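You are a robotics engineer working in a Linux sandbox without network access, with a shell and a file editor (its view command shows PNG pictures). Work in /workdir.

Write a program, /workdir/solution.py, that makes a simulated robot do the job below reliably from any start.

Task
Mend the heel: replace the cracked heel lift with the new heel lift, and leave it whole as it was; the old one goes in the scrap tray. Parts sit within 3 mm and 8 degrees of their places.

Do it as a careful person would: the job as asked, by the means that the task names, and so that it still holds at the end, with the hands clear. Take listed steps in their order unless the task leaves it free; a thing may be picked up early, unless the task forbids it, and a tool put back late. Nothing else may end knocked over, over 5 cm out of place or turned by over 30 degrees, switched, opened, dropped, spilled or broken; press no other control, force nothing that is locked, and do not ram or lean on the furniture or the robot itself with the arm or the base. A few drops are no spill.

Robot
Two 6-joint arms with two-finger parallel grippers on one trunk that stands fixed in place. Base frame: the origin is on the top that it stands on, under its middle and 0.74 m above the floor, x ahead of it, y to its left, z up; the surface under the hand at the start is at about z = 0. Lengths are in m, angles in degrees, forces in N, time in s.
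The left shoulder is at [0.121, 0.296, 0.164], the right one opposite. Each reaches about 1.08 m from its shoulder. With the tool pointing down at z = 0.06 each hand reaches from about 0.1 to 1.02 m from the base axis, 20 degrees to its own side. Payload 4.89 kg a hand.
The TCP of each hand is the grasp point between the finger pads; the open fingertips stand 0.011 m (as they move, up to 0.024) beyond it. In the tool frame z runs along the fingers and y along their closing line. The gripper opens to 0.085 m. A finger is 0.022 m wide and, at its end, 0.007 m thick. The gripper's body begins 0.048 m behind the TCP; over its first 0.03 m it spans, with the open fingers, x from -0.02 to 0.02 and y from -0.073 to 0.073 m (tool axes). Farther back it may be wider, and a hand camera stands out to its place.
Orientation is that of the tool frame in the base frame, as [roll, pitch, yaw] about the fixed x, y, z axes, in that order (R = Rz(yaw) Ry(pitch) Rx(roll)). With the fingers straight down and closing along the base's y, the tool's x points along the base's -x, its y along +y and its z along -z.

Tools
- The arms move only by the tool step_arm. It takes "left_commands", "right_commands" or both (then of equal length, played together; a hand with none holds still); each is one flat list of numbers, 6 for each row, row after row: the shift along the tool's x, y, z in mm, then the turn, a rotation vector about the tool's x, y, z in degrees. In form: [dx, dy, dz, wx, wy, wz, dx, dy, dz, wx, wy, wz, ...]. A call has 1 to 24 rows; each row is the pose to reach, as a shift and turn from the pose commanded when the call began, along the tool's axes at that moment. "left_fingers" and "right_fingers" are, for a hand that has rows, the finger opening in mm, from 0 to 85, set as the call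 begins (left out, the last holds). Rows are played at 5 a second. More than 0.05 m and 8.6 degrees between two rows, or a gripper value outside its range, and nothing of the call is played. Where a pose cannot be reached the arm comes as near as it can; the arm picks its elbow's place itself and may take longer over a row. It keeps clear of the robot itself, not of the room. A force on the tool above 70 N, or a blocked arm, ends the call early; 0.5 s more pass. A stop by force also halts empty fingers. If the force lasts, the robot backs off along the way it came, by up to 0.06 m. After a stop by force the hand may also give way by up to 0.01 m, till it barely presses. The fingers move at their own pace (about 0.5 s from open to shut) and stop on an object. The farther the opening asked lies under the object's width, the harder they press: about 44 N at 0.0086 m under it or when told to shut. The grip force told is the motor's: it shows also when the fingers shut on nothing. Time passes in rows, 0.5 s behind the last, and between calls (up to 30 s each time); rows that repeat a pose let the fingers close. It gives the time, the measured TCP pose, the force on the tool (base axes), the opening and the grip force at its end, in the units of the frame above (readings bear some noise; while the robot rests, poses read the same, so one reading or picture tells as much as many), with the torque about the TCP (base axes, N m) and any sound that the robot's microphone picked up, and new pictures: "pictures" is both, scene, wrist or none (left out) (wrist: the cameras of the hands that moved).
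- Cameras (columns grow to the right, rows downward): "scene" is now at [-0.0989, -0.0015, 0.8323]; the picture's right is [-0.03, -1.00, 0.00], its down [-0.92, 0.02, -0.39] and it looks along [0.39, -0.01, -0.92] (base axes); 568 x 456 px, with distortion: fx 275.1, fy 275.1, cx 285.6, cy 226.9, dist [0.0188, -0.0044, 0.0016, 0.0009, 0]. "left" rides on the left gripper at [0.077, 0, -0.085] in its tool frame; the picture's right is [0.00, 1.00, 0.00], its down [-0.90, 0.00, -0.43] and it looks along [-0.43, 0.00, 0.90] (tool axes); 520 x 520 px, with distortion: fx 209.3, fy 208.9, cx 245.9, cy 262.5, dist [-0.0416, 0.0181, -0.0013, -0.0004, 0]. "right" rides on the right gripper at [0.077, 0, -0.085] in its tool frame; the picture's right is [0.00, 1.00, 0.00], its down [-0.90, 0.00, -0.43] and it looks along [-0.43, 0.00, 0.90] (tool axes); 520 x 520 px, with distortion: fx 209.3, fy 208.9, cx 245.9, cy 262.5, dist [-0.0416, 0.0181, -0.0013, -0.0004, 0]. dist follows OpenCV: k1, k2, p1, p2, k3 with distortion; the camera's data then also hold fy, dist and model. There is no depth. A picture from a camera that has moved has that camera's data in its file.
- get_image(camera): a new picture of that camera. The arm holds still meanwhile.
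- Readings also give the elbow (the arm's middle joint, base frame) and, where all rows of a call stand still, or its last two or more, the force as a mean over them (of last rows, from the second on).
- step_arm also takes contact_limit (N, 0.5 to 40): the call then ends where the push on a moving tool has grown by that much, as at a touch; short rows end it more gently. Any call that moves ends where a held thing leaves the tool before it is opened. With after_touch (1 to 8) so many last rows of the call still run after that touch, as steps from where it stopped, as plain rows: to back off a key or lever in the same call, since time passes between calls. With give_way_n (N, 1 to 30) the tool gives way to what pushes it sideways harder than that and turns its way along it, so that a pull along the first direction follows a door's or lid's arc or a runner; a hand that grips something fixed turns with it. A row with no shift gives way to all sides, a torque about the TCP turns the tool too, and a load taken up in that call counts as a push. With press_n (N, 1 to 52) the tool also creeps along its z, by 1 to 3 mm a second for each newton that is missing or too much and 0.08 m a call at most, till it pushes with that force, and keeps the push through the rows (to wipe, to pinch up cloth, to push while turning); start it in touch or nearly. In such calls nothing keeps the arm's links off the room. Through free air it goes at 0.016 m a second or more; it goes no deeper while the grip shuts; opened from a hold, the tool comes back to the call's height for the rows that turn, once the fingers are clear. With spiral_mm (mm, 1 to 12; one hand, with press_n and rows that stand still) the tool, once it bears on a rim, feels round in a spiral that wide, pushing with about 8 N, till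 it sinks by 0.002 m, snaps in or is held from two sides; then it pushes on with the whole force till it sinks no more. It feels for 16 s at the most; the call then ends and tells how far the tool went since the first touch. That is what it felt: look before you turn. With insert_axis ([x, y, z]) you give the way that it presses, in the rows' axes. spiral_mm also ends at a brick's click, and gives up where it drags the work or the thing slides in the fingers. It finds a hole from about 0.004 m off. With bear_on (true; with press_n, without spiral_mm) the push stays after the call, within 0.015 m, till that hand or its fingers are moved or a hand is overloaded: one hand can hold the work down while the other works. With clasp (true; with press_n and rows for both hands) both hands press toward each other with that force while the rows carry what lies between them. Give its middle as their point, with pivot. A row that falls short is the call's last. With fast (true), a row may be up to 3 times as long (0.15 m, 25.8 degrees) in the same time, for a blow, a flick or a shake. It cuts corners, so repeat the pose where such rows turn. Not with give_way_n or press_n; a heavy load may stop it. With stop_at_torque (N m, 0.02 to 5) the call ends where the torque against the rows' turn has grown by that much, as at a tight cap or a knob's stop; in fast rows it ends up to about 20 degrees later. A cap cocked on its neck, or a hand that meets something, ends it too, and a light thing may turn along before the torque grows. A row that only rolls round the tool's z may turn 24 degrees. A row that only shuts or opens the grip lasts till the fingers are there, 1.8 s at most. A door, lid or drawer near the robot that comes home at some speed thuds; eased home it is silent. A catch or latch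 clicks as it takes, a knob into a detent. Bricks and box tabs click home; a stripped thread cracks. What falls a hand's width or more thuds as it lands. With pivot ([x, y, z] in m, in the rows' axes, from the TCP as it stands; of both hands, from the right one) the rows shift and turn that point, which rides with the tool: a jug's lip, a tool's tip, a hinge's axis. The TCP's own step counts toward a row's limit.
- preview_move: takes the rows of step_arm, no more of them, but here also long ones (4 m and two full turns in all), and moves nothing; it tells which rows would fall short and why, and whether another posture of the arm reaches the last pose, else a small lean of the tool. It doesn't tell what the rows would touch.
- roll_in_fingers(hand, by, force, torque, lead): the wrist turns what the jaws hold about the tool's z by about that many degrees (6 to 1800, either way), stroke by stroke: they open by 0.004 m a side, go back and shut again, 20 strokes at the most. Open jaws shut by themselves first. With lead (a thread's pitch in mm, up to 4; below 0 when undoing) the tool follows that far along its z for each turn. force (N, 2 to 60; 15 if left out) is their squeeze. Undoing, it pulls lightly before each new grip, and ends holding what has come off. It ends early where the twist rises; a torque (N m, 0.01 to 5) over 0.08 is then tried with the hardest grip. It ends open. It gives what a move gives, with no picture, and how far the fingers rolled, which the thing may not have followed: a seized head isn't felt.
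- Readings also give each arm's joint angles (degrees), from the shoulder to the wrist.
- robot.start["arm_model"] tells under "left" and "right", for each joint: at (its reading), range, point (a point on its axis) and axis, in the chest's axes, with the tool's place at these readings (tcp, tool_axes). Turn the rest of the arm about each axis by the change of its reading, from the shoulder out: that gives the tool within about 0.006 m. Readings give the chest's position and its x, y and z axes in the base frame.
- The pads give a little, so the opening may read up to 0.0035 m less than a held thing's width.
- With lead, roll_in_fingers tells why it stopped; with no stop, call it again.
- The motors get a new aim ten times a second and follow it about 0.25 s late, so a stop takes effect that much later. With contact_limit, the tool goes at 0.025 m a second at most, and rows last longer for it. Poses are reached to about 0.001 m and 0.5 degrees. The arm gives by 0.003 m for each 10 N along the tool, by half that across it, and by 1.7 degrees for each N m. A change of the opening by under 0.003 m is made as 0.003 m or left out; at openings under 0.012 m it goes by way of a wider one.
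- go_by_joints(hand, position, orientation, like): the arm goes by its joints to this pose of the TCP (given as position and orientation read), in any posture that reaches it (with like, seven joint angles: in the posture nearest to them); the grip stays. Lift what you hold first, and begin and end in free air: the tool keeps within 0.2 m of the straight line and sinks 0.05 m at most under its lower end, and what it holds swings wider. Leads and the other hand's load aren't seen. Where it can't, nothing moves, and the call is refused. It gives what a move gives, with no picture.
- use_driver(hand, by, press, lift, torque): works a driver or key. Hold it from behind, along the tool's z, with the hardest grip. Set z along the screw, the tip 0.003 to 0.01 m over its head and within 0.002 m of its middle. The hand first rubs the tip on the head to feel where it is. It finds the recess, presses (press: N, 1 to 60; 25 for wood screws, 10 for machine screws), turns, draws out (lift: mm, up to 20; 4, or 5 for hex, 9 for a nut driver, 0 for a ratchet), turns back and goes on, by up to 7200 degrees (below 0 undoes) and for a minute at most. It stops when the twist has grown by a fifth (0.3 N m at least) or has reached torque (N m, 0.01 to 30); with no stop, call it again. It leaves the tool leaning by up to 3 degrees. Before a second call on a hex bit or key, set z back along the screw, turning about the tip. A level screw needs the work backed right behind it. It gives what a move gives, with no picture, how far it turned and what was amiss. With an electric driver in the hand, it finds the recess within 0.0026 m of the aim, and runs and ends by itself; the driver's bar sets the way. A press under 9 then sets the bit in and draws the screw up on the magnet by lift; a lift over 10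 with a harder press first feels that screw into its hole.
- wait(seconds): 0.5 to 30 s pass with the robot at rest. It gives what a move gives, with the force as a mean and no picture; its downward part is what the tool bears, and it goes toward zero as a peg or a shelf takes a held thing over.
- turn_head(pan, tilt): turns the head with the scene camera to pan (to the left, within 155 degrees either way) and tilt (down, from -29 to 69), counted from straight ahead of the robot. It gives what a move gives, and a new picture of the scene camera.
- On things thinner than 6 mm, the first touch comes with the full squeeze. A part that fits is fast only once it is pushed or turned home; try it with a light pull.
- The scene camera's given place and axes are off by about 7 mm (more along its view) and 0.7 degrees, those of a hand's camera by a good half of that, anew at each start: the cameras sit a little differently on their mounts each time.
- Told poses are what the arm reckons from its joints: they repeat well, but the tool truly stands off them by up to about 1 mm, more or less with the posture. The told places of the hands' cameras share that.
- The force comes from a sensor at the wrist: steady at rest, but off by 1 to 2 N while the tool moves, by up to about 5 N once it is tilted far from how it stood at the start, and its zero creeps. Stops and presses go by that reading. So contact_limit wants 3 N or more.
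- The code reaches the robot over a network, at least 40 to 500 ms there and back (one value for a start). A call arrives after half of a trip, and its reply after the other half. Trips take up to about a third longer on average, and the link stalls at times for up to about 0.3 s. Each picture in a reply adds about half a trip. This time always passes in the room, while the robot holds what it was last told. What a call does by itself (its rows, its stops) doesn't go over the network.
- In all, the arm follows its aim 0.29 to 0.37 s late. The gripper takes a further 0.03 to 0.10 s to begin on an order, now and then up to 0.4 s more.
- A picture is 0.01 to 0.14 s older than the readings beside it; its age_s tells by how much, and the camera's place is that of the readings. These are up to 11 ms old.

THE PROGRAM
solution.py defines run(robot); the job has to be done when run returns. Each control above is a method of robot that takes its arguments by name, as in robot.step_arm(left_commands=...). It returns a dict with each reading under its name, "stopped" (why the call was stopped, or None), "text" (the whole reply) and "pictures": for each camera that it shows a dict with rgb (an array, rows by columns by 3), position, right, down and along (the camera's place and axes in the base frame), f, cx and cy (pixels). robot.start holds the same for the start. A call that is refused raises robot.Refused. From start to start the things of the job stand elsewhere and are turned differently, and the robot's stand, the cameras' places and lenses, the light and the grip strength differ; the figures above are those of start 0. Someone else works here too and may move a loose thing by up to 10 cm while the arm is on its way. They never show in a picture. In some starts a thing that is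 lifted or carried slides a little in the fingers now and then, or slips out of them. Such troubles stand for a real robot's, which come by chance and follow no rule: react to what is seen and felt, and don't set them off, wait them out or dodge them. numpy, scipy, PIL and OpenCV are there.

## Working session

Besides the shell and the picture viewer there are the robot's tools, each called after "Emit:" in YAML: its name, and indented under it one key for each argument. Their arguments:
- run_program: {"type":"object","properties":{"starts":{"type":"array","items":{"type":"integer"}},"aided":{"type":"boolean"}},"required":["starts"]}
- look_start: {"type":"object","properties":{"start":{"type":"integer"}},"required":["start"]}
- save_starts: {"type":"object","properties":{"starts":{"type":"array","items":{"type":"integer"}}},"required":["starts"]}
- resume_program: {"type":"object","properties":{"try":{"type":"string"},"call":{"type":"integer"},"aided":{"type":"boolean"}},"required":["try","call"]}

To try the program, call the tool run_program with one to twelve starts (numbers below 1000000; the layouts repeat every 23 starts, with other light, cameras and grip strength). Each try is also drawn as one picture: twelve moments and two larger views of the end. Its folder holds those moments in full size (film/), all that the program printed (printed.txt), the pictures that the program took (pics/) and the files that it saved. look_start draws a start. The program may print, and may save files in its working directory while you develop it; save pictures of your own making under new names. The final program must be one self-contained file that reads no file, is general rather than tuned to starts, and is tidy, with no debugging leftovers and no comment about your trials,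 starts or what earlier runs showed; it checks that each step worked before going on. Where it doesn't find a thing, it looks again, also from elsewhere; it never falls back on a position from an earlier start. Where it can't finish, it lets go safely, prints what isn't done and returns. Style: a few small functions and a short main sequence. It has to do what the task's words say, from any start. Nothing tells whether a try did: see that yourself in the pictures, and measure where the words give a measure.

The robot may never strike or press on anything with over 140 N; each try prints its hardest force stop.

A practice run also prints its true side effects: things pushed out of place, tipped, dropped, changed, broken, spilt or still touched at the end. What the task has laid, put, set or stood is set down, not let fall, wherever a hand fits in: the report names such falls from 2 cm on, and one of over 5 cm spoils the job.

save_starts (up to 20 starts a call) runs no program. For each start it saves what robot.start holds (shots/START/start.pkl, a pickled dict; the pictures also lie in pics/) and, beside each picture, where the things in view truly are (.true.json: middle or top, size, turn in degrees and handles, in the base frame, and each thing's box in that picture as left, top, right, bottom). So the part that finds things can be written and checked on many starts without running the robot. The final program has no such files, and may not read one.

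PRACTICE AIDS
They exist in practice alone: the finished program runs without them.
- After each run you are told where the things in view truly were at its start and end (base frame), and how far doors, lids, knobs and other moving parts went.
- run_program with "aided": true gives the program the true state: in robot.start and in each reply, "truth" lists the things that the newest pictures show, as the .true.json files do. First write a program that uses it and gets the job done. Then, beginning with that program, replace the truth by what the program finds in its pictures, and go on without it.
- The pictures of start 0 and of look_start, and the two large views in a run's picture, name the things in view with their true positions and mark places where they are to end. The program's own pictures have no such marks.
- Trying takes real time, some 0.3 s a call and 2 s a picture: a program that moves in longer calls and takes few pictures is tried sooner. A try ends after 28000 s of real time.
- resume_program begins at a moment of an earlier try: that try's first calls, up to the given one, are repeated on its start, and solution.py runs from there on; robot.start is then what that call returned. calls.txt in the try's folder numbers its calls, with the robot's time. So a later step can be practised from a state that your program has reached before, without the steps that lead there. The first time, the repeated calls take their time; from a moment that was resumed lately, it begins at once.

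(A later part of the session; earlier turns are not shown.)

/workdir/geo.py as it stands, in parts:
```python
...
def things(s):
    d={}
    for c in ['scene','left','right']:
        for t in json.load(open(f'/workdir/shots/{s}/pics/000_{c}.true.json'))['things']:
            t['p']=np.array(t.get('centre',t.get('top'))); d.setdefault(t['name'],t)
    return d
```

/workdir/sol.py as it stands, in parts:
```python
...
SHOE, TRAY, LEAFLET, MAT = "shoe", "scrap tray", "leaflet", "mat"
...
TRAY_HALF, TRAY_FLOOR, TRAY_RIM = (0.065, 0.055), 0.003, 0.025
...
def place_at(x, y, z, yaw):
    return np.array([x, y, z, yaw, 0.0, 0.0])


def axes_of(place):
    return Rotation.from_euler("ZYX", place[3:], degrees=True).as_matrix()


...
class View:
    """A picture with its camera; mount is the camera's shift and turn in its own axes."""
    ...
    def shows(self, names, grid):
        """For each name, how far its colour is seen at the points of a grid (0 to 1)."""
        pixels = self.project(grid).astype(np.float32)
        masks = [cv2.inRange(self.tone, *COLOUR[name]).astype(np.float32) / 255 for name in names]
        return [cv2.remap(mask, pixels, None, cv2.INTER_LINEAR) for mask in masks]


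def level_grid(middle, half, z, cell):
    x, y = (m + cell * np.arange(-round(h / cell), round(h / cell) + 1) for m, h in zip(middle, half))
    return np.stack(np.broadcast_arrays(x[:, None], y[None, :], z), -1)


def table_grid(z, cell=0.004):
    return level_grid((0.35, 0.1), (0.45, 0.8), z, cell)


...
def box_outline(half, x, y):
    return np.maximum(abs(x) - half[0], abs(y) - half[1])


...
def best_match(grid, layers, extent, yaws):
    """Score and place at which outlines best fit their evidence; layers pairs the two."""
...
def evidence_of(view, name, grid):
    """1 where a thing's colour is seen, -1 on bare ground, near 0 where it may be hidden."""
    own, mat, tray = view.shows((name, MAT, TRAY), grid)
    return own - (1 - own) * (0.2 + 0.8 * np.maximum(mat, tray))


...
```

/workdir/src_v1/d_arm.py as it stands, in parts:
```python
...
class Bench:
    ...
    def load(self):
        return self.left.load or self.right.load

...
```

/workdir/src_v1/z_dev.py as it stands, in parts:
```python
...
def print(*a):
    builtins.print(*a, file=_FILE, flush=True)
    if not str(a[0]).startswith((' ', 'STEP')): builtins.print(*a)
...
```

```bash
cd /workdir; cat src/e_find.py src/f_job.py
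```

```text
# ---------------------------------------------------------------- finding

TABLE_SPOTS = [(0.42, 0.50), (0.40, 0.15), (0.40, -0.15), (0.20, -0.18), (0.22, 0.10)]


def viewpoints(bench, arm, spot, heights=(0.24, 0.34)):
    """Poses from which the hand's camera faces a point; open views and short ways come first."""
    def camera_side(yaw):
        return tool_axes([0, 0, 0, yaw, 0])[:, 0]

    def hidden(pose):
        camera = np.r_[pose[:3] + 0.077 * camera_side(pose[3]) + 0.085 * UP, 0]
        sight = np.linspace(np.r_[spot[:2], 0, 0.04], camera, 25)[None, 6:]
        return min(gap_to_box(sight, box)[0] for box in boxes) < 0

    boxes = bench.boxes()
    poses = np.array([arm.unwound(shifted(np.r_[spot[:2], z, yaw, 0], back * camera_side(yaw)))
                      for z, back, yaw in product(heights, (0, 0.08), arm.pose[3] + np.arange(0, 360, 45))])
    poses = poses[bench.gauge(arm)(hand_balls(0.085), poses) > 0.025]
    return sorted(poses, key=lambda pose: hidden(pose) + pose[2] + np.linalg.norm((pose - arm.pose) * TRAVEL))


def look_around(bench, arm, spots, each=1, **options):
    """Yield views of the given spots from above, noting where the mat is bare."""
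    for spot in spots:
        for pose in viewpoints(bench, arm, spot, **options)[:3 * each:3]:
            travel(bench, arm, pose)
            view = arm.look()
            bench.bare = np.maximum(bench.bare, view.shows([MAT], table_grid(0.0))[0])
            yield view


def survey(bench):
    """Find the shoe and the leaflet, and see roughly where the tray and the new lift lie."""
    first = [View(picture) for picture in bench.robot.start["pictures"].values()]
    views = list(look_around(bench, bench.left, TABLE_SPOTS))
    match_new = partial(match_plate, name=NEW, grid=table_grid(THICKNESS / 2))
    matches = {name: max(map(match, views + first), key=lambda found: found[0])
               for name, match in ((SHOE, match_shoe), (TRAY, match_tray), (NEW, match_new))}
    matches[LEAFLET] = match_leaflet(bench.bare)
    if matches[SHOE][0] < 0.6:
        raise Setback("the shoe is not seen")
    bench.places = {name: place for name, (_, place) in matches.items()}
    bench.lost = {TRAY, NEW}


def sight_tip(view, near):
    grid = level_grid(near[:2], (0.06, 0.06), near[2] - 0.002, 0.001)
    guess = match_plate(view, TIP, grid, near[3] + np.arange(-12, 13, 3))[1]
    share, place = fit_plate(view, plate_edges(TIP), shifted(guess, 0.002 * UP), np.array([0.01, 0.01, 0.01, 10, 0, 0]))
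    return place if share > 0.7 else None


def touch_top(bench):
    """Bring the shut fingertips down on the rubber tip; gives the height at which they meet it."""
    arm, top = bench.left, bench.places[SHOE]
    reach = finger_reach(0.015)
    pose = arm.unwound(np.r_[top[:3] + reach * UP, top[3] + 180, 0])
    travel(bench, arm, backed_off(pose, 0.025))
    arm.stay(opening=0.015)
    arm.reach(backed_off(pose, 0.014), stride=0.005, contact_limit=8)
    if not arm.feel(backed_off(pose, -0.009), force=4, stride=0.001):
        raise Setback("the top of the heel is not felt")
    return arm.pose[2] - reach


def gauge_heel(bench):
    """Measure the heel's place from several sides, and with it how the hand's camera sits."""
    arm, heel = bench.left, bench.places[SHOE]
    views, places = [], []
    for height, aside, turn in ((0.09, 0, -120), (0.05, 0, -120), (0.05, 0, -60), (0.07, 0.04, 0),
                                (0.1, 0, 0), (0.045, 0, 0)):
        pose = arm.unwound(np.r_[to_base(heel, (0, aside, height)), heel[3] + 180 + turn, 0])
        if bench.gauge(arm)(hand_balls(0.085), pose)[0] < 0.015:
            continue
        travel(bench, arm, pose)
        view = arm.look()
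        place = sight_tip(view, place_at(heel[0], heel[1], HEEL_HEIGHT, heel[3]))
        if place is not None:
            views.append(view)
            places.append(place)
            heel = bench.places[SHOE] = place_at(place[0], place[1], HEEL_HEIGHT, place[3])
    if len(views) < 4:
        raise Setback("the rubber tip is not seen from enough sides")
    sightings = [(view, find_edges(view, plate_edges(TIP), place, 1.5)) for view, place in zip(views, places)]
    _, bench.places[SHOE], _ = calibrate(sightings, heel, HEEL_HEIGHT)
    mount, heel, error = calibrate(sightings, heel, touch_top(bench))
    arm.reach(backed_off(arm.pose, 0.02))
    if error > 0.6:
        raise Setback("the views of the heel do not agree")
    arm.mount, bench.places[SHOE] = mount, heel


def sight_plate(bench, view, name, grid):
    """A plate's place on the mat or in the tray, if this view shows it on the grid."""
    taken = [bench.places[other] for other in WIDTH
             if other != name and other in bench.places and other not in bench.lost]
    score, guess = match_plate(view, name, grid, taken=taken)
    if score < 0.4:
        return None
    freedom = np.array([0.01, 0.01, 0.001, 20, 0, 0])
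    fits = [fit_plate(view, plate_edges(name), place_at(*guess[:2], guess[2] + THICKNESS / 2, guess[3] + turn), freedom)
            for turn in (0, 90, 180, 270)]
    share, place = max(fits, key=lambda fit: fit[0])
    return place if share + score > 1.3 else None


def search(bench, arm, name, sight):
    """Look for a thing where it was last known to be, then all over the table."""
    last = bench.places[name]
    for spots, each in (([last], 2), (sorted(TABLE_SPOTS, key=lambda spot: apart(np.array(spot), last)), 1)):
        for view in look_around(bench, arm, spots, each):
            place = sight(view)
            if place is not None:
                bench.places[name] = place
                bench.lost.discard(name)
                return
    raise Setback(f"the {name} is not seen")


def sight_tray(view, least=0.68):
    score, place = match_tray(view)
    return place if score > least else None


def sight_load(arm, expected):
    """The place of the held plate, which may have slid along the pads or tipped between them."""
    name, view = arm.load.name, arm.look()
    freedom = np.array([0.01, 0.002, 0.003, 2, 5, 0])
    guesses = [np.r_[to_base(expected, (along, 0, 0)), expected[3:]] for along in np.linspace(-0.009, 0.009, 7)]
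    share, place = max((fit_plate(view, plate_edges(name, arm.read("opening")), guess, freedom) for guess in guesses), key=lambda fit: fit[0])
    if abs(place[4] + arm.pose[4]) < 4:
        place[4] = 0
    return place if share > 0.75 else None


# ---------------------------------------------------------------- handling

def grip_gap(gauges, name, place, grip, play=0.007):
    """The room for gripping a plate at a place and for the last of the way there."""
    pose = grip_pose(name, place, grip)
    hand = hand_balls(open_width(name, grip, play))
    if place[2] > 2 * TRAY_RIM:
        hand = hand[hand[:, 2] < -0.025]
    else:
        hand = np.vstack([hand, load_balls(Load(name, grip))])
    return gauges[grip.arm](hand, np.array([backed_off(pose, by) for by in (0, 0.02, 0.04)])).min()


def gauges_of(bench):
    return {arm: bench.gauge(arm) for arm in (bench.left, bench.right)}


def choose_grip(bench, name, place, wanted):
    """One of the wanted grips if there is room for it, else the squarest that has room."""
    gap_of = partial(grip_gap, gauges_of(bench), name, place)
    turns = (0, 180) if name in bench.stack else range(0, 360, 15)
    others = sorted(map(Grip._make, product((bench.left, bench.right), turns, (0, 15, -15, 30, -30, 45, -42, 60))),
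                    key=lambda g: abs(g.lean) + 40 * (g.turn % 90 > 0) + 5 * (g.turn % 180 > 0)
                    + 50 * (g.arm is bench.right))
    grip = roomiest(wanted, gap_of, 0.012, 0.009) or roomiest(wanted + others, gap_of, 0.016)
    if grip is None:
        raise Setback(f"there is no room to grip the {name}")
    return grip


def close_on(name, place, grip):
    arm = grip.arm
    arm.reach(grip_pose(name, place, grip), stride=0.005, contact_limit=8)
    arm.stay(4, opening=WIDTH[name] - 0.014)
    if not WIDTH[name] - 0.0036 < arm.read("opening") < grip_width(name, grip) + 0.002:
        raise Setback(f"the fingers have not closed on the {name}")
    arm.load = Load(name, grip)


def over_pins(bench):
    """The place of a plate that hangs just clear of the pins."""
    return shifted(bench.layer(0), (PIN_LENGTH + 0.012) * UP)


def draw_off(bench, name, wanted):
    """Draw the top plate of the heel off its pins."""
    place = bench.layer(len(bench.stack) - 1)
    grip = choose_grip(bench, name, place, wanted)
    above = grip_pose(name, over_pins(bench), grip)
    travel(bench, grip.arm, shifted(above, 0.01 * UP))
    grip.arm.reach(above, opening=open_width(name, grip, 0.007))
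    close_on(name, place, grip)
    bench.stack.remove(name)
    bench.places[name] = place
    grip.arm.reach(shifted(above, 0.01 * UP), stride=0.003)


def pick_up(bench, name, wanted):
    """Pick up a loose plate, with a last look from close by."""
    for _ in range(5):
        if name in bench.lost:
            search(bench, bench.left, name, partial(sight_plate, bench, name=name, grid=table_grid(0.005, 0.003)))
        expected = bench.places[name]
        grip = choose_grip(bench, name, expected, wanted)
        grip.arm.stay(1, opening=open_width(name, grip, 0.007))
        travel(bench, grip.arm, backed_off(grip_pose(name, expected, grip)))
        grid = level_grid(expected[:2], (0.15, 0.15), expected[2] - THICKNESS / 2, 0.0015)
        place = sight_plate(bench, grip.arm.look(), name, grid)
        if place is None:
            bench.lost.add(name)
            continue
        place[2] = THICKNESS + TRAY_FLOOR * in_tray(bench, place, 0.0)
        bench.places[name] = place
        if apart(place, expected) < 0.012 and abs(wrap(place[3] - expected[3])) < 8:
            grip.arm.reach(backed_off(grip_pose(name, place, grip), 0.025))
            close_on(name, place, grip)
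            grip.arm.reach(shifted(backed_off(grip.arm.pose), 0.004 * UP), stride=0.01)
            return
    raise Setback(f"the {name} is not where it was seen")


def let_go(bench, place):
    """Open the fingers around a plate that has been set down, and back away from it."""
    name, grip = bench.load
    grip.arm.load = None
    grip.arm.stay(3, opening=min(grip.arm.read("opening") + 0.01, 0.085))
    bench.places[name] = place
    grip.arm.reach(backed_off(grip.arm.pose, 0.045), stride=0.012)


def lay_down(bench, place):
    """Lower the held plate until it is borne, and let go of it there."""
    name, grip = bench.load
    pose = grip_pose(name, place, grip)
    touched = (grip.arm.feel(shifted(backed_off(pose, 0.006), 0.006 * UP), stride=0.005)
               or grip.arm.feel(shifted(pose, -0.008 * UP), force=4, stride=0.0015))
    if not touched or grip.arm.pose[2] > pose[2] + 0.009:
        grip.arm.reach(backed_off(pose))
        bench.bare[np.linalg.norm(table_grid(0.0) - place[:3], axis=-1) < 0.05] = 0
        raise Setback(f"the {name} is not borne where it should be")
    let_go(bench, place)


def free_place(bench, next_grip):
    """A bare place nearby where the held plate can be set down and taken again in the next grip."""
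    name, grip = bench.load
    grid = table_grid(THICKNESS)
    bare = bench.bare > 0.5
    for other in (WIDTH.keys() | {TRAY}) & bench.places.keys() - {name} - set(bench.stack):
        bare &= np.linalg.norm(grid - bench.places[other][:3], axis=-1) > (0.085 if other == TRAY else 0.04)
    spots = grid[::5, ::5][ndimage.distance_transform_edt(np.pad(bare, 1), 0.004)[1:-1:5, 1:-1:5] > 0.075]
    hand = grip.arm.pose
    places = sorted((place_at(*spot, hand[3] - 180 - grip.turn + turn) for spot in spots for turn in (0, 60, -60)),
                    key=lambda place: apart(place, hand) + 0.002 * abs(place[3] + 180 + grip.turn - hand[3]))
    gauges = gauges_of(bench)
    place = roomiest(places, lambda p: min(grip_gap(gauges, name, p, g) for g in {grip, next_grip}), 0.035)
    if place is None:
        raise Setback(f"there is no room to set the {name} down")
    return place


def put_aside(bench, next_grip):
    name, grip = bench.load
    place = free_place(bench, next_grip)
    travel(bench, grip.arm, backed_off(grip_pose(name, place, grip)))
    lay_down(bench, place)


def take(bench, name, wanted):
    """Get a plate into one of the wanted grips, by way of the open mat if it lies awkwardly."""
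    for _ in range(3):
        if not bench.load:
            (draw_off if name in bench.stack else pick_up)(bench, name, wanted)
        if bench.load.name == name and bench.load.grip in wanted:
            return
        put_aside(bench, wanted[0])
    raise Setback(f"the {name} cannot be gripped as needed")


# ---------------------------------------------------------------- the steps of the job

def set_aside(bench, name):
    take(bench, name, [bench.fitting_grip])
    put_aside(bench, bench.fitting_grip)


def in_tray(bench, place, margin):
    tray = bench.places[TRAY]
    x, y, _ = (place[:3] - tray[:3]) @ axes_of(tray)
    return box_outline(TRAY_HALF, x, y) < -margin


def tray_place(bench, grip):
    """The room there is, and the best place, for laying the cracked lift in the tray."""
    tray, gauges = on_mat(bench.places[TRAY]), gauges_of(bench)
    offsets = sorted(product((0, 0.018, -0.018), (0, 0.01, -0.01)), key=np.linalg.norm)
    yaws = sorted(tray[3] + np.arange(0, 360, 22.5), key=lambda yaw: abs(wrap(yaw - bench.places[SHOE][3])))
    places = [place_at(*to_base(tray, (x, y, TRAY_FLOOR + THICKNESS)), yaw) for x, y in offsets for yaw in yaws]
    gap_of = partial(grip_gap, gauges, CRACKED, grip=grip, play=0.005)
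    place = roomiest(places, gap_of, 0.01, -2)
    return min(gap_of(place), 0.01), place


def scrap(bench):
    """Lay the cracked lift in the scrap tray."""
    if TRAY in bench.lost:
        search(bench, bench.load.grip.arm if bench.load else bench.left, TRAY, sight_tray)
    grips = [Grip(arm, turn, lean) for arm in (bench.left, bench.right) for lean in (0, 20, -20) for turn in (0, 180)]
    room = {grip: tray_place(bench, grip)[0] for grip in grips}
    take(bench, CRACKED, [grip for grip in grips if room[grip] > max(room.values()) - 0.002])
    grip = bench.load.grip
    for _ in range(4):
        gap, place = tray_place(bench, grip)
        if gap < 0.001:
            raise Setback("there is no room over the scrap tray")
        travel(bench, grip.arm, backed_off(grip_pose(CRACKED, place, grip), 0.05))
        expected, tray = bench.places[TRAY], sight_tray(grip.arm.look(), 0.45)
        if tray is None or apart(tray, expected) > 0.02:
            search(bench, grip.arm, TRAY, sight_tray)
            continue
        bench.places[TRAY] = tray
        if apart(tray, expected) < 0.005:
            lay_down(bench, place)
            return
    raise Setback("the scrap tray is not where it was seen")


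def carried(pose, place, target):
    """The tool pose that brings a plate, held in the fitting grip at pose, from place to target."""
    turned = np.r_[pose[:3], pose[3] + wrap(target[3] - place[3]), pose[4] - (target[4] - place[4])]
    hold = (place[:3] - pose[:3]) @ tool_axes(pose)
    return np.r_[target[:3] - tool_axes(turned) @ hold, turned[3:]]


def line_up(bench, name):
    """Bring the held plate over the pins by sight; gives the tool pose for that."""
    arm, target = bench.left, over_pins(bench)
    aim = grip_pose(name, target, bench.fitting_grip)
    travel(bench, arm, shifted(aim, 0.012 * UP))
    for _ in range(4):
        seen = sight_load(arm, shifted(target, arm.pose[:3] - aim[:3]))
        if seen is None:
            break
        before, aim = aim, carried(arm.pose, seen, target)
        steady = np.linalg.norm(arm.pose[:3] - before[:3]) < 0.003 and apart(aim, before) < 0.0007
        if steady:
            return aim
        arm.reach(aim, stride=0.005, contact_limit=8)
    put_aside(bench, bench.fitting_grip)
    raise Setback(f"the {name} does not sit well in the fingers")


def fit_on(bench, name):
    """Thread a plate on the pins, down to the one below."""
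    arm = bench.left
    take(bench, name, [bench.fitting_grip])
    above = line_up(bench, name)
    place = bench.layer(len(bench.stack))
    seated = shifted(above, place[:3] - over_pins(bench)[:3])
    arm.reach(shifted(above, -0.008 * UP))
    for nudge in (dict(force=14), dict(force=14, spiral_mm=4), None):
        arm.feel(shifted(arm.pose, (seated[2] - 0.005 - arm.pose[2]) * UP), force=6)
        if nudge and arm.pose[2] > seated[2] + 0.002:
            arm.press(**nudge)
        if arm.pose[2] < seated[2] + (0.004 if name == TIP else 0.002):
            bench.stack.append(name)
            let_go(bench, place)
            return
    arm.reach(shifted(arm.pose, (above[2] - arm.pose[2]) * UP), stride=0.004)
    raise Setback(f"the {name} does not go down on the pins")


def press_home(bench):
    """Press the rubber tip until it snaps on, and check that the heel is as high as it was."""
    arm = bench.left
    touch_top(bench)
    snapped = arm.press(35) or arm.press(52, rows=12)
    height = touch_top(bench)
    arm.reach(backed_off(arm.pose))
    if abs(height - bench.places[SHOE][2]) > (0.0015 if snapped else 0.001):
        raise Setback("the heel is not as high as it was")


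def recover(bench):
    """After a setback: note a plate that has left the fingers, and free an empty hand."""
    for arm in (bench.left, bench.right):
        load, arm.load = arm.load, None
        arm.stay()
        if load and arm.read("opening") > WIDTH[load.name] - 0.006:
            arm.load = load
            continue
        if load:
            bench.places[load.name] = place_at(*arm.pose[:4])
            bench.lost.add(load.name)
        if arm.pose[2] < 0.21:
            arm.stay(opening=max(min(arm.read("opening") + 0.006, 0.085), 0.068))
            arm.move(backed_off(arm.pose), stride=0.01, contact_limit=15)


def attempt(bench, what, step):
    for _ in range(6):
        try:
            step(bench)
            return True
        except (Setback, bench.robot.Refused) as setback:
            print(f"{what}: {setback}")
            recover(bench)
    return False


def run(robot):
    bench = Bench(robot)
    steps = [("find the things", survey), ("measure the heel", gauge_heel)]
    steps += [(f"set the {name} aside", partial(set_aside, name=name)) for name in (TIP, NARROW, MEDIUM)]
    steps += [(f"lay the {CRACKED} in the {TRAY}", scrap)]
    steps += [(f"fit the {name}", partial(fit_on, name=name)) for name in (NEW, MEDIUM, NARROW, TIP)]
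    steps += [(f"press the {TIP} home", press_home)]
    while steps and attempt(bench, *steps[0]):
        steps.pop(0)
    print("Not done: " + "; ".join(what for what, _ in steps) if steps else "The heel is mended.")
```

```bash
cd /workdir; cat src/z_dev.py; cat feas.py; cat cal.py; cat lg.sh; ls; ls runs
```

```text
# ======== development logging
import pickle, time as _time
np.set_printoptions(suppress=True, linewidth=200, precision=4)
_LOG = []
import builtins
_FILE = open('log.txt', 'w') if __name__ != 'solution' else None
def print(*a):
    builtins.print(*a, file=_FILE, flush=True)
    if not str(a[0]).startswith((' ', 'STEP')): builtins.print(*a)
def _f(v):
    if isinstance(v, np.ndarray) and v.ndim == 1 and len(v) in (5, 6): return '[' + ' '.join('%.1f' % x for x in np.r_[v[:3] * 1000, v[3:]]) + ']'
    if isinstance(v, Grip): return f'G({v.arm.side[0]},{v.turn},{v.lean})'
    if isinstance(v, (tuple, list)): return '(' + ', '.join(_f(x) for x in v[:6]) + ')'
    if isinstance(v, (float, np.floating)): return '%.4g' % v
    if v is None or isinstance(v, (str, bool, int, np.bool_)): return str(v)
    return '.'
_N = [0]
_play = Arm.play
def _play2(self, rows, opening=None, **o):
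    _N[0] += 1
    try: return _play(self, rows, opening, **o)
    finally:
        r = self.reply
        extra = [l for l in r['text'].split('\n') if not l.startswith(('left_', 'right_', 't:', 'chest', 'head', 'left joints', 'right joints', 'stops so'))]
        extra = [l.replace('the force on the tool changed by as much as was asked; the commanded pose now lies on the row\'s line, as far along as the tool got', 'TOUCH') for l in extra]
        if self.load:
            for t in r.get('truth') or []:
                if t['name'] == self.load.name: extra.insert(0, 'IN %s y%.0f t%s' % (np.round(1000 * (np.array(t['centre']) - self.pose[:3]) @ self.axes, 0), wrap(t['yaw'] + 180 - self.pose[3]), t['tilt']))
        print(f'   #{_N[0]} {self.side[0]} t={r["t"]}', _f(self.pose), 'F', r[self.side + '_force'], 'o', r[self.side + '_opening'], o or '', extra or '')
Arm.play = _play2
def _look(self):
    _N[0] += 1
    r = self.robot.get_image(camera=self.side)
    T = {t['name']: t for t in r.get('truth') or []}
    _LOG.append(dict(pic=r['pictures'][self.side], mount=self.mount.copy(), pose=self.pose, truth=T, n=_N[0], side=self.side, load=self.load and self.load.name))
    print(f'   #{_N[0]} LOOK {len(_LOG) - 1}', {k[:3]: (*[round(1000 * x) for x in t['centre']], t['yaw'], t['tilt']) for k, t in T.items() if k in WIDTH or k == TRAY} or '')
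    return View(r['pictures'][self.side], self.mount)
Arm.look = _look
def _wrap(name):
    if name not in globals(): return
    fn = globals()[name]
    def g(*a, **k):
        t = _time.process_time(); out = fn(*a, **k); t = _time.process_time() - t
        print('  ', name, ' '.join(s for s in map(_f, list(a) + list(k.values())) if s != '.' and name != 'calibrate'), '->', _f(out), '(%.1fs)' % t if t > 1 else '')
        return out
    globals()[name] = g
for _n in 'match_leaflet sight_tray sight_tip touch_top sight_plate sight_load choose_grip free_place line_up calibrate'.split(): _wrap(_n)
_attempt = attempt
def attempt(bench, what, step):
    print('STEP', what); return _attempt(bench, what, step)
_run = run
def run(robot):
    try: _run(robot)
    finally: pickle.dump(_LOG, open('log.pkl', 'wb'))
import pickle, numpy as np, sys
from sol import *
import sol
from geo import start, things
np.set_printoptions(suppress=True,precision=3,linewidth=200)
def put(arm,pose):
    arm.reply=dict(arm.reply); arm.reply[arm.side+'_position']=np.array(pose[:3]); arm.reply[arm.side+'_orientation']=Rotation.from_matrix(tool_axes(pose)).as_euler('xyz',degrees=True)
def bench_of(s):
    class R: pass
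    R.start=start(s); b=Bench(R); T=things(s)
    t=T[TIP]; b.places[SHOE]=place_at(*t['centre'][:2],.175,t['yaw'])
    for n,z in ((TRAY,.025),(NEW,.01),(LEAFLET,0)):
        if n in T: b.places[n]=place_at(*T[n]['centre'][:2],z,T[n]['yaw'])
    if TRAY not in T: b.places[TRAY]=place_at(*T['heel scrap']['top'][:2],.025,T['heel scrap']['yaw'])
    if LEAFLET in T: b.places[LEAFLET][:3]=to_base(b.places[LEAFLET],(0,-.028,0))
    put(b.idle,[0.105, -0.125, 0.70, 40, 0])
    return b
def free(b,name):
    p=b.places[name]
    if name==TRAY: pts=to_base(on_mat(p),level_grid((0,0),TRAY_HALF,.01,.01).reshape(-1,3)); r=0
    else:
        pts=p[None,:3]; r=.028
        if box_outline(TRAY_HALF,*((p[:3]-b.places[TRAY][:3])@axes_of(b.places[TRAY]))[:2])<0: return False
    B=np.c_[pts,np.full(len(pts),r)]
    return min(gap_to_box(B,x) for x in b.boxes(name))>0 and np.min(np.linalg.norm(pts[:,:2]-b.idle.base[:2],axis=1))>.1+r
def moved(b,name,rng):
    p=b.places[name].copy()
    for _ in range(50):
        a=rng.uniform(0,7); b.places[name]=shifted(p,rng.uniform(.05,.1)*np.array([np.cos(a),np.sin(a),0]))
        if free(b,name): return
    b.places[name]=p
if __name__=='__main__':
  rng=np.random.default_rng(0)
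  b=bench_of(0); print(arm_balls(b.idle,b.idle.pose[None])[1])
  for s in range(23):
    out=[]
    for k in range(8):
        b=bench_of(s)
        if k: moved(b,TRAY,rng)
        t=on_mat(b.places[TRAY])
        P=np.array([place_at(*to_base(t,(x,y,.013)),t[3]+yaw) for x in (0,.02,-.02) for y in (0,.01,-.01) for yaw in np.arange(0,360,22.5)])
        g=[int(1000*b.room(.063,grip_poses(CRACKED,P,Grip(0,l))).max()) for l in (0,20,-20,35,-35,50)]
        out.append(g if k==0 else max(g))
    print(s,out)
import pickle, numpy as np, cv2, sys, glob
from sol import *
np.set_printoptions(suppress=True,precision=2,linewidth=200)
def mm(p): return np.r_[p[:3]*1000,p[3:]]
def sightings(L):
    S=[]
    for i,l in enumerate(L):
        if l['side']!='left' or i<5: continue
        for n,t in l['truth'].items():
            if n not in WIDTH or t['tilt']>0: continue
            z=t['centre'][2]
            if not (z<.007 or (n==TIP and abs(z-.17)<.0005) or (n==l['load'] and n!=TIP)): continue
            g=place_at(*t['centre'][:2],z+.005,t['yaw']); v=View(l['pic'])
            if np.linalg.norm(v.position-g[:3])>.25: continue
            sc,gu=match_plate(v,n,level_grid(g[:2],(.07,.07),g[2]-.003,.001),[g[3]])
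            r=[fit_plate(v,plate_edges(n),np.r_[to_base(place_at(*q[:2],g[2],g[3]),(a,0,0)),g[3:]],np.array([.01,.01,.01,5,0,0])) for q in (gu,g) for a in (0,-.003,.003,-.006,.006)]
            s,p=max(r,key=lambda x:x[0])
            if s>.85: S.append((i,v,find_edges(v,plate_edges(n),p,1.5),g,n))
    return S
if __name__=='__main__':
  for run in sys.argv[1:]:
    L=pickle.load(open(f'runs/{run}/log.pkl','rb')); S=sightings(L)
    f0=[(v.picture['f'],v.picture['fy']) for _,v,*_ in S]
    print(run,len(S),'used',mm(L[12]['mount']),'f',f0[0],L[5]['pic']['dist'][:2])
    for ff in (0,1):
        def err(x):
            out=[]
            for (i,v,s,g,n),f in zip(S,f0):
                v.picture['f'],v.picture['fy']=np.array(f)*(1+ff*x[6]/100); v.remount(np.r_[x[:3]/1000,x[3:6]])
                out.append(edge_errors(v,shifted(g,x[7:10]/1000),s))
            return np.r_[np.concatenate(out),.02*x,x[7:10]]
        r=least_squares(err,np.zeros(10),loss='soft_l1',f_scale=.5); print('    ',r.x,'%.2f'%np.mean(abs(r.fun)))
#!/bin/bash
# lg.sh run pattern count [width]
f=runs/$1/log.txt; [ -f $f ] || f=runs/$1/printed.txt
n=$(grep -n -m1 -- "$2" $f | cut -d: -f1)
tail -n +$n $f | head -$3 | sed "s/'hardest press of base, trunk or arm so far: /H/; s/the commanded pose is now the measured one//; s/ heel lift//g; s/contact_limit/cl/; s/stopped in row//; s/ 0.0 0.0\]/]/g; s/^ *//; s/'//g" | cut -c1-${4:-190}
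build.sh
cal.py
carve.py
feas.py
fit0.py
geo.py
lg.sh
lib0.py
m0.png
mont.py
pics
runs
shots
show.py
slides.py
sol.py
sol_keep.py
solution.py
src
src_v1
start0
t1.py
t_room.py
t_see.py
v1.png
v1.py
v2.py
v3.py
v4.py
v5.py
v6.py
x1.py
003_start4
004_start4
005_start4
006_start22
007_start4
008_start17
009_start17
010_start0
010_start1
010_start2
010_start3
010_start6
010_start7
011_start7
012_start7
```

View /workdir/start0/pics/000_scene.png

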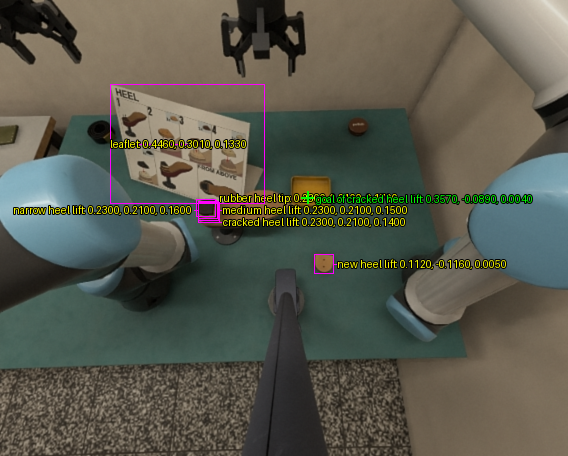

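```bash
cd /workdir; cat geo.py; cat mont.py; ls runs/010_start0 runs/010_start0/pics | head -60; ls shots | wc -l; cat start0/pics/000_scene.true.json 2>/dev/null | head -80; ls start0/pics shots/0 shots/0/pics
```

```text
import numpy as np, cv2, pickle, json
def project(pic,P):
    d=np.asarray(P,float)-pic['position']
    z=d@pic['along']; z=np.where(z>1e-3,z,np.nan)
    x=d@pic['right']/z; y=d@pic['down']/z
    k1,k2,p1,p2,k3=pic['dist']; r=x*x+y*y; g=1+r*(k1+r*(k2+r*k3))
    u=x*g+2*p1*x*y+p2*(r+2*x*x); v=y*g+p1*(r+2*y*y)+2*p2*x*y
    out=np.stack([u*pic['f']+pic['cx'],v*pic['fy']+pic['cy']],-1)
    out[~(r<3.5)]=-1e4
    return out
def ortho(pic,z,x0,x1,y0,y1,res):
    X,Y=np.meshgrid(np.arange(x1,x0,-res),np.arange(y1,y0,-res),indexing='ij')
    uv=project(pic,np.stack([X,Y,np.full_like(X,z)],-1)).astype(np.float32)
    return cv2.remap(pic['rgb'],uv[...,0],uv[...,1],cv2.INTER_CUBIC)
def start(s): return pickle.load(open(f'/workdir/shots/{s}/start.pkl','rb'))
def things(s):
    d={}
    for c in ['scene','left','right']:
        for t in json.load(open(f'/workdir/shots/{s}/pics/000_{c}.true.json'))['things']:
            t['p']=np.array(t.get('centre',t.get('top'))); d.setdefault(t['name'],t)
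    return d
import sys
from PIL import Image, ImageDraw
def mont(files,out,cols=3,size=None,crop=None):
    ims=[Image.open(f).convert('RGB') if isinstance(f,str) else Image.fromarray(f) for f in files]
    if crop: ims=[i.crop(crop) for i in ims]
    if size: ims=[i.resize(size,Image.BICUBIC) for i in ims]
    w=max(i.size[0] for i in ims);h=max(i.size[1] for i in ims)
    W=Image.new('RGB',(w*min(cols,len(ims)),h*((len(ims)+cols-1)//cols)))
    for k,i in enumerate(ims):
        if isinstance(files[k],str): ImageDraw.Draw(i).text((2,2),'/'.join(files[k].split('/')[-3::2]),fill=(255,255,0))
        W.paste(i,((k%cols)*w,(k//cols)*h))
    W.save(out)
if __name__=='__main__': mont(sys.argv[3:],sys.argv[1],int(sys.argv[2]))
runs/010_start0:
calls.txt
film
film.png
log.pkl
pics
printed.txt
solution.py

runs/010_start0/pics:
000_left.json
000_left.png
000_right.json
000_right.png
000_scene.json
000_scene.png
003_left.json
003_left.png
006_left.json
006_left.png
008_left.json
008_left.png
011_left.json
011_left.png
013_left.json
013_left.png
016_left.json
016_left.png
018_left.json
018_left.png
020_left.json
020_left.png
023_left.json
023_left.png
025_left.json
025_left.png
027_left.json
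027_left.png
085_left.json
085_left.png
105_left.json
105_left.png
114_left.json
114_left.png
116_left.json
116_left.png
118_left.json
118_left.png
121_left.json
121_left.png
123_left.json
123_left.png
130_left.json
130_left.png
137_left.json
137_left.png
144_left.json
144_left.png
150_left.json
150_left.png
23
shots/0:
pics
start.pkl

shots/0/pics:
000_left.json
000_left.png
000_left.true.json
000_right.json
000_right.png
000_right.true.json
000_scene.json
000_scene.png
000_scene.true.json

start0/pics:
000_left.json
000_left.png
000_right.json
000_right.png
000_scene.json
000_scene.png
```

```bash
cd /workdir; python3 mont.py m0.png 3 runs/010_start0/pics/{003,006,008,011,013,016}_left.png; cat shots/0/pics/000_scene.true.json | head -c 2500; cat runs/010_start0/calls.txt | head -20
```

```text
{"time_s": 0.0, "things": [{"name": "new heel lift", "centre": [0.112, -0.116, 0.005], "size": [0.055, 0.055, 0.01], "yaw": -7.0, "tilt": 0, "foot_top_z": [0.0, 0.01], "box": [314, 254, 333, 273]}, {"name": "medium heel lift", "centre": [0.23, 0.21, 0.15], "size": [0.052, 0.052, 0.01], "yaw": -90.0, "tilt": 0, "foot_top_z": [0.145, 0.155], "box": [198, 201, 218, 220]}, {"name": "narrow heel lift", "centre": [0.23, 0.21, 0.16], "size": [0.049, 0.049, 0.01], "yaw": -90.0, "tilt": 0, "foot_top_z": [0.155, 0.165], "box": [198, 201, 217, 218]}, {"name": "rubber heel tip", "centre": [0.23, 0.21, 0.17], "size": [0.046, 0.046, 0.01], "yaw": -90.0, "tilt": 0, "foot_top_z": [0.165, 0.175], "box": [196, 199, 215, 216]}, {"name": "cracked heel lift", "centre": [0.23, 0.21, 0.14], "size": [0.055, 0.055, 0.01], "yaw": -90.0, "tilt": 0, "foot_top_z": [0.135, 0.145], "box": [198, 202, 219, 222]}, {"name": "heel scrap", "top": [0.357, -0.089, 0.004], "size": [0.124, 0.104], "yaw": 87.0}, {"name":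 "leaflet", "centre": [0.446, 0.301, 0.133], "size": [0.42, 0.193, 0.265], "yaw": -111.0, "tilt": 0, "foot_top_z": [0.0, 0.265], "box": [110, 84, 264, 203]}]}1 3.2 s step_arm
2 4.7 s step_arm
3 4.9 s get_image
4 7.5 s step_arm
5 7.6 s get_image
6 10.4 s step_arm
7 10.5 s get_image
8 12.8 s step_arm
9 12.9 s get_image
10 15.1 s step_arm
11 15.3 s get_image
12 27.1 s step_arm
13 27.3 s get_image
14 28.5 s step_arm
15 28.7 s get_image
16 31.4 s step_arm
17 31.5 s get_image
18 34.2 s step_arm
19 34.3 s get_image
20 35.5 s step_arm
```

View /workdir/m0.png

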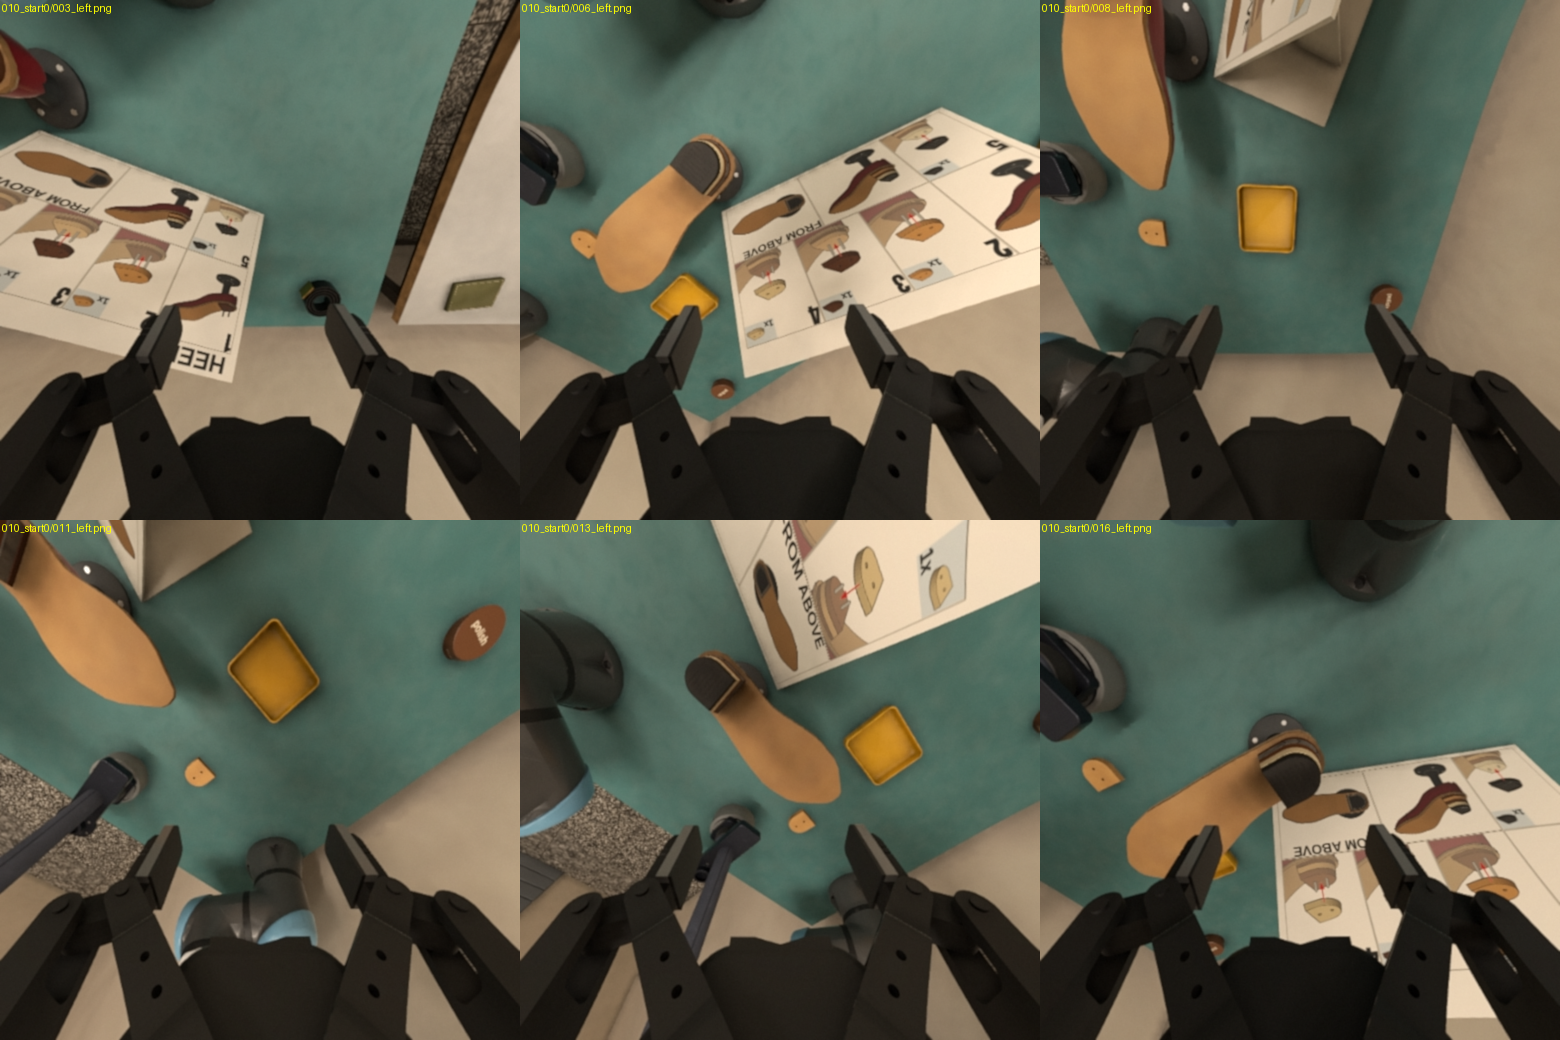

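```bash
cd /workdir; cat > tr.py <<'EOF'
import pickle, numpy as np, cv2, sys, glob, time
from sol import *
from geo import things
np.set_printoptions(suppress=True,precision=1,linewidth=200)
def mt(view):
    grid = table_grid(TRAY_RIM)
    layers = [(evidence_of(view, TRAY, grid), partial(box_outline, TRAY_HALF))]
    return best_match(grid, layers, 0.105, range(-90, 90, 5))
def refine(view, guess):
    grid=level_grid(guess[:2],(.12,.12),TRAY_RIM,.002)
    own,mat=view.shows((TRAY,MAT),grid); ev=own-mat
    best=(-9e9,None)
    for yaw in guess[3]+np.arange(-12,13,2):
        local=level_grid((0,0),(.09,.09),0.,.002)@axes_of(place_at(0,0,0,yaw))
        k=np.clip(.5-box_outline(TRAY_HALF,local[...,0],local[...,1])/.002,0,1).astype(np.float32); k/=k.sum()
        sc=cv2.filter2D(ev,-1,k,borderType=cv2.BORDER_CONSTANT)
        p=np.unravel_index(sc.argmax(),sc.shape)
        if sc[p]>best[0]: best=(sc[p],place_at(*grid[p],yaw))
    return best
for run in sys.argv[1:]:
    L=pickle.load(open(f'runs/{run}/log.pkl','rb')); s=int(run.split('start')[1]); T=things(s%23)
    t=T.get('heel scrap'); print(run,t, T.get(TRAY))
    for i,l in enumerate(L):
        v=View(l['pic'],l['mount']); sc,p=mt(v)
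        if sc<.4: continue
        s2,q=refine(v,p)
        f=lambda p: np.r_[(p[:2]-t['top'][:2])*1000,(p[3]-t['yaw']+90)%180-90]
        print('  ',i,l['side'][0],'%.2f'%sc,f(p),'%.2f'%s2,f(q),'d %.2f'%np.linalg.norm(v.position-p[:3]))
EOF
python3 tr.py 010_start0 010_start2 008_start17
```

```text
010_start0 {'name': 'heel scrap', 'top': [0.357, -0.089, 0.004], 'size': [0.124, 0.104], 'yaw': 87.0, 'p': array([ 0.4, -0.1,  0. ])} None
   1 l 0.61 [ 9. 13. -2.] 0.75 [7. 9. 0.] d 0.53
   2 l 0.87 [ 5. -3. -2.] 0.96 [ 5. -5.  0.] d 0.41
   3 l 0.90 [ 1. -7. -2.] 0.96 [-1. -7.  0.] d 0.40
   4 l 0.82 [ 1. -3. -2.] 0.98 [ 1. -1.  0.] d 0.48
   11 l 0.80 [ 1. -3. -2.] 0.99 [ 1. -3.  0.] d 0.35
   13 l 0.62 [1. 1. 3.] 0.62 [1. 1. 1.] d 0.17
   14 l 0.89 [ 1.  1. -2.] 0.98 [ 1. -1.  0.] d 0.31
   15 l 0.64 [ 1.  1. -2.] 0.66 [3. 3. 0.] d 0.16
   16 l 0.63 [ 1.  1. -2.] 0.67 [3. 1. 0.] d 0.17
   17 l 0.63 [ 5.  1. -2.] 0.67 [ 3. -1.  0.] d 0.17
   18 l 0.63 [ 1.  1. -2.] 0.67 [ 3. -1.  0.] d 0.17
   19 l 0.63 [ 1.  1. -2.] 0.67 [ 3. -1.  0.] d 0.17
   20 l 0.63 [ 1.  1. -2.] 0.67 [3. 1. 0.] d 0.17
   21 l 0.63 [ 1.  1. -2.] 0.67 [3. 1. 0.] d 0.17
   22 l 0.63 [ 1.  1. -2.] 0.67 [3. 1. 0.] d 0.17
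010_start2 {'name': 'heel scrap', 'top': [0.225, -0.212, 0.004], 'size': [0.124, 0.104], 'yaw': 55.0, 'p': array([ 0.2, -0.2,  0. ])} None
   1 l 0.64 [-15.  -8. -85.] 0.82 [ -7.   6. -77.] d 0.63
   2 l 0.79 [ 1. 12.  0.] 0.97 [ 3. 12.  0.] d 0.48
   3 l 0.88 [5. 8. 0.] 0.97 [5. 8. 0.] d 0.43
   4 l 0.60 [ 5. 20.  0.] 0.60 [ 5. 20.  0.] d 0.53
   5 l 0.69 [-19.  -4.  85.] 0.76 [-17.  -4.  89.] d 0.57
   6 l 0.52 [-19.  -4. -90.] 0.68 [-19.  -4.  88.] d 0.55
   11 l 0.77 [1. 0. 0.] 0.99 [1. 0. 0.] d 0.34
   13 l 0.57 [1. 0. 0.] 0.46 [ 1. -2.  0.] d 0.17
   14 l 0.61 [1. 0. 0.] 0.50 [ 1. -2.  0.] d 0.17
   15 l 0.88 [1. 0. 0.] 0.78 [1. 0. 0.] d 0.31
   17 l 0.44 [13. -4. 10.] 0.47 [11. -4.  6.] d 0.22
008_start17 {'name': 'heel scrap', 'top': [0.454, -0.152, 0.004], 'size': [0.124, 0.104], 'yaw': -112.0, 'p': array([ 0.5, -0.2,  0. ])} {'name': 'scrap tray', 'centre': [0.454, -0.152, 0.013], 'size': [0.13, 0.11, 0.025], 'yaw': -112.0, 'tilt': 0, 'foot_top_z': [0.0, 0.025], 'box': [313, 181, 355, 216], 'p': array([ 0.5, -0.2,  0. ])}
   1 l 0.60 [ 8. 12. 87.] 0.76 [ 4.  8. 85.] d 0.59
   2 l 0.85 [-4. -4.  2.] 0.98 [-4. -4.  0.] d 0.44
   3 l 0.89 [-8.  0.  2.] 0.98 [-6. -2.  0.] d 0.43
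   4 l 0.75 [-8.  4.  2.] 0.99 [-8.  2.  0.] d 0.53
   11 l 0.85 [-0.  0.  2.] 0.99 [-0.  0.  0.] d 0.34
   13 l 0.59 [4. 0. 2.] 0.45 [2. 0. 0.] d 0.16
   14 l 0.60 [-0.  0.  2.] 0.48 [2. 0. 0.] d 0.16
   15 l 0.74 [-0.  0.  2.] 0.81 [-0.  0.  0.] d 0.39
   17 l 0.77 [-4.  4.  2.] 0.77 [-2.  4.  2.] d 0.35
```

```bash
cd /workdir; cat v5.py; echo ------; cat v6.py; echo -----; cat slides.py
```

```text
import pickle, numpy as np, cv2, sys, time
from sol import *
np.set_printoptions(suppress=True,precision=2,linewidth=200)
L=pickle.load(open('runs/008_start17/log.pkl','rb'))
def mm(p): return np.r_[p[:3]*1000,p[3:]]
vs=[View(L[i]['pic']) for i in range(5,11)]
ps=[sight_tip(v,place_at(.282,.208,.175,-90)) for v in vs]
for p in ps: print(mm(p))
S=[(v,find_edges(v,plate_edges(TIP),p,1.5)) for v,p in zip(vs,ps)]
M,heel,e=calibrate(S,ps[-1],.1749); print(mm(M),mm(heel),e,[len(s.found) for _,s in S])
for v in vs: print(mm(fit_plate(v,plate_edges(TIP),heel,np.array([.01,.01,0,10,0,0]))[1]))
op={NEW:.0548,MEDIUM:.0517,NARROW:.0487,TIP:.0441,CRACKED:.0548}
for i,l in enumerate(L):
    if not l['load']: continue
    n=l['load']; t=l['truth'][n]; v=View(l['pic'],M); pose=l['pose']
    g=np.array([*t['centre'],t['yaw'],-pose[4],0]); g=np.r_[to_base(g,(0,0,.005)),g[3:]]
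    for fr in ([0.01, 0.002, 0.003, 2, 5, 0],[0.01, 0.002, 0.0, 2, 0, 0]):
        t0=time.time()
        r=[fit_plate(v,plate_edges(n,op[n]),np.r_[to_base(g,(a,0,0)),g[3:]],np.array(fr)) for a in (0,-.002,.002,-.004,.004)]
        s,p=max(r,key=lambda x:x[0])
        print(i,n[:3],np.array([x[0] for x in r]),mm(p-g),'%.2f'%(time.time()-t0),end=' | ')
    print()
for i,n in ((15,NEW),(15,TIP),(15,CRACKED),(17,NEW),(18,NEW),(21,MEDIUM),(24,NARROW),(25,NARROW),(31,TIP),(12,CRACKED),(16,NEW),(11,NEW),(11,TIP)):
    t=L[i]['truth'][n]; v=View(L[i]['pic'],M); g=place_at(*t['centre'][:2],t['centre'][2]+.005,t['yaw'])
    sc,gu=match_plate(v,n,level_grid(g[:2],(.15,.15),g[2]-.005,.0015))
    r=[fit_plate(v,plate_edges(n),place_at(*gu[:2],g[2],gu[3]+k),np.array([.01,.01,.001,20,0,0])) for k in (0,90,180,270)]
    print(i,n[:3],'%.2f'%sc,mm(gu-g)[:4],np.array([x[0] for x in r]),mm(max(r,key=lambda x:x[0])[1]-g)[:4])
------
import pickle, numpy as np, cv2, sys
from sol import *
L=pickle.load(open('runs/010_start0/log.pkl','rb')); L3=pickle.load(open('runs/010_start3/log.pkl','rb'))
def ov(l):
    v=View(l['pic'],l['mount']); im=np.asarray(l['pic']['rgb']).copy()
    m=cv2.inRange(v.tone,*COLOUR[TRAY]); im[cv2.morphologyEx(m,cv2.MORPH_GRADIENT,np.ones((2,2)))>0]=(255,0,255)
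    t=l['truth'][TRAY]; pl=place_at(*t['centre'][:2],0,t['yaw']); 
    for z in (0,.025):
        q=v.project(to_base(pl,[(a*t['size'][0]/2,b*t['size'][1]/2,z) for a,b in ((1,1),(1,-1),(-1,-1),(-1,1))]))
        cv2.polylines(im,[q.round().astype(np.int32)],True,(0,255,255) if z else (0,0,255))
    print(t); return im
ims=[ov(L[i]) for i in (11,13,21)]+[np.asarray(L3[i]['pic']['rgb']) for i in (6,7,16)]
cv2.imwrite('v1.png',np.vstack([np.hstack(ims[:3]),np.hstack(ims[3:])])[...,::-1])
-----
import re,sys,os,numpy as np
for run in sys.argv[1:]:
    f=run+'/log.txt'; f=f if os.path.exists(f) else run+'/printed.txt'
    prev=None
    for l in open(f):
        if not l.lstrip().startswith('#') or 'LOOK' in l: continue
        m=re.search(r"IN \[([^\]]*)\] y(\S+) t(\d+)",l)
        if not m: prev=None; continue
        v=np.array([float(x) for x in m[1].split()]+[float(m[2]),float(m[3])])
        if prev is not None and (np.any(abs(v-prev)[:3]>1.5) or abs(v-prev)[4]>2): print(run,prev,l.strip()[:200])
        prev=v
```

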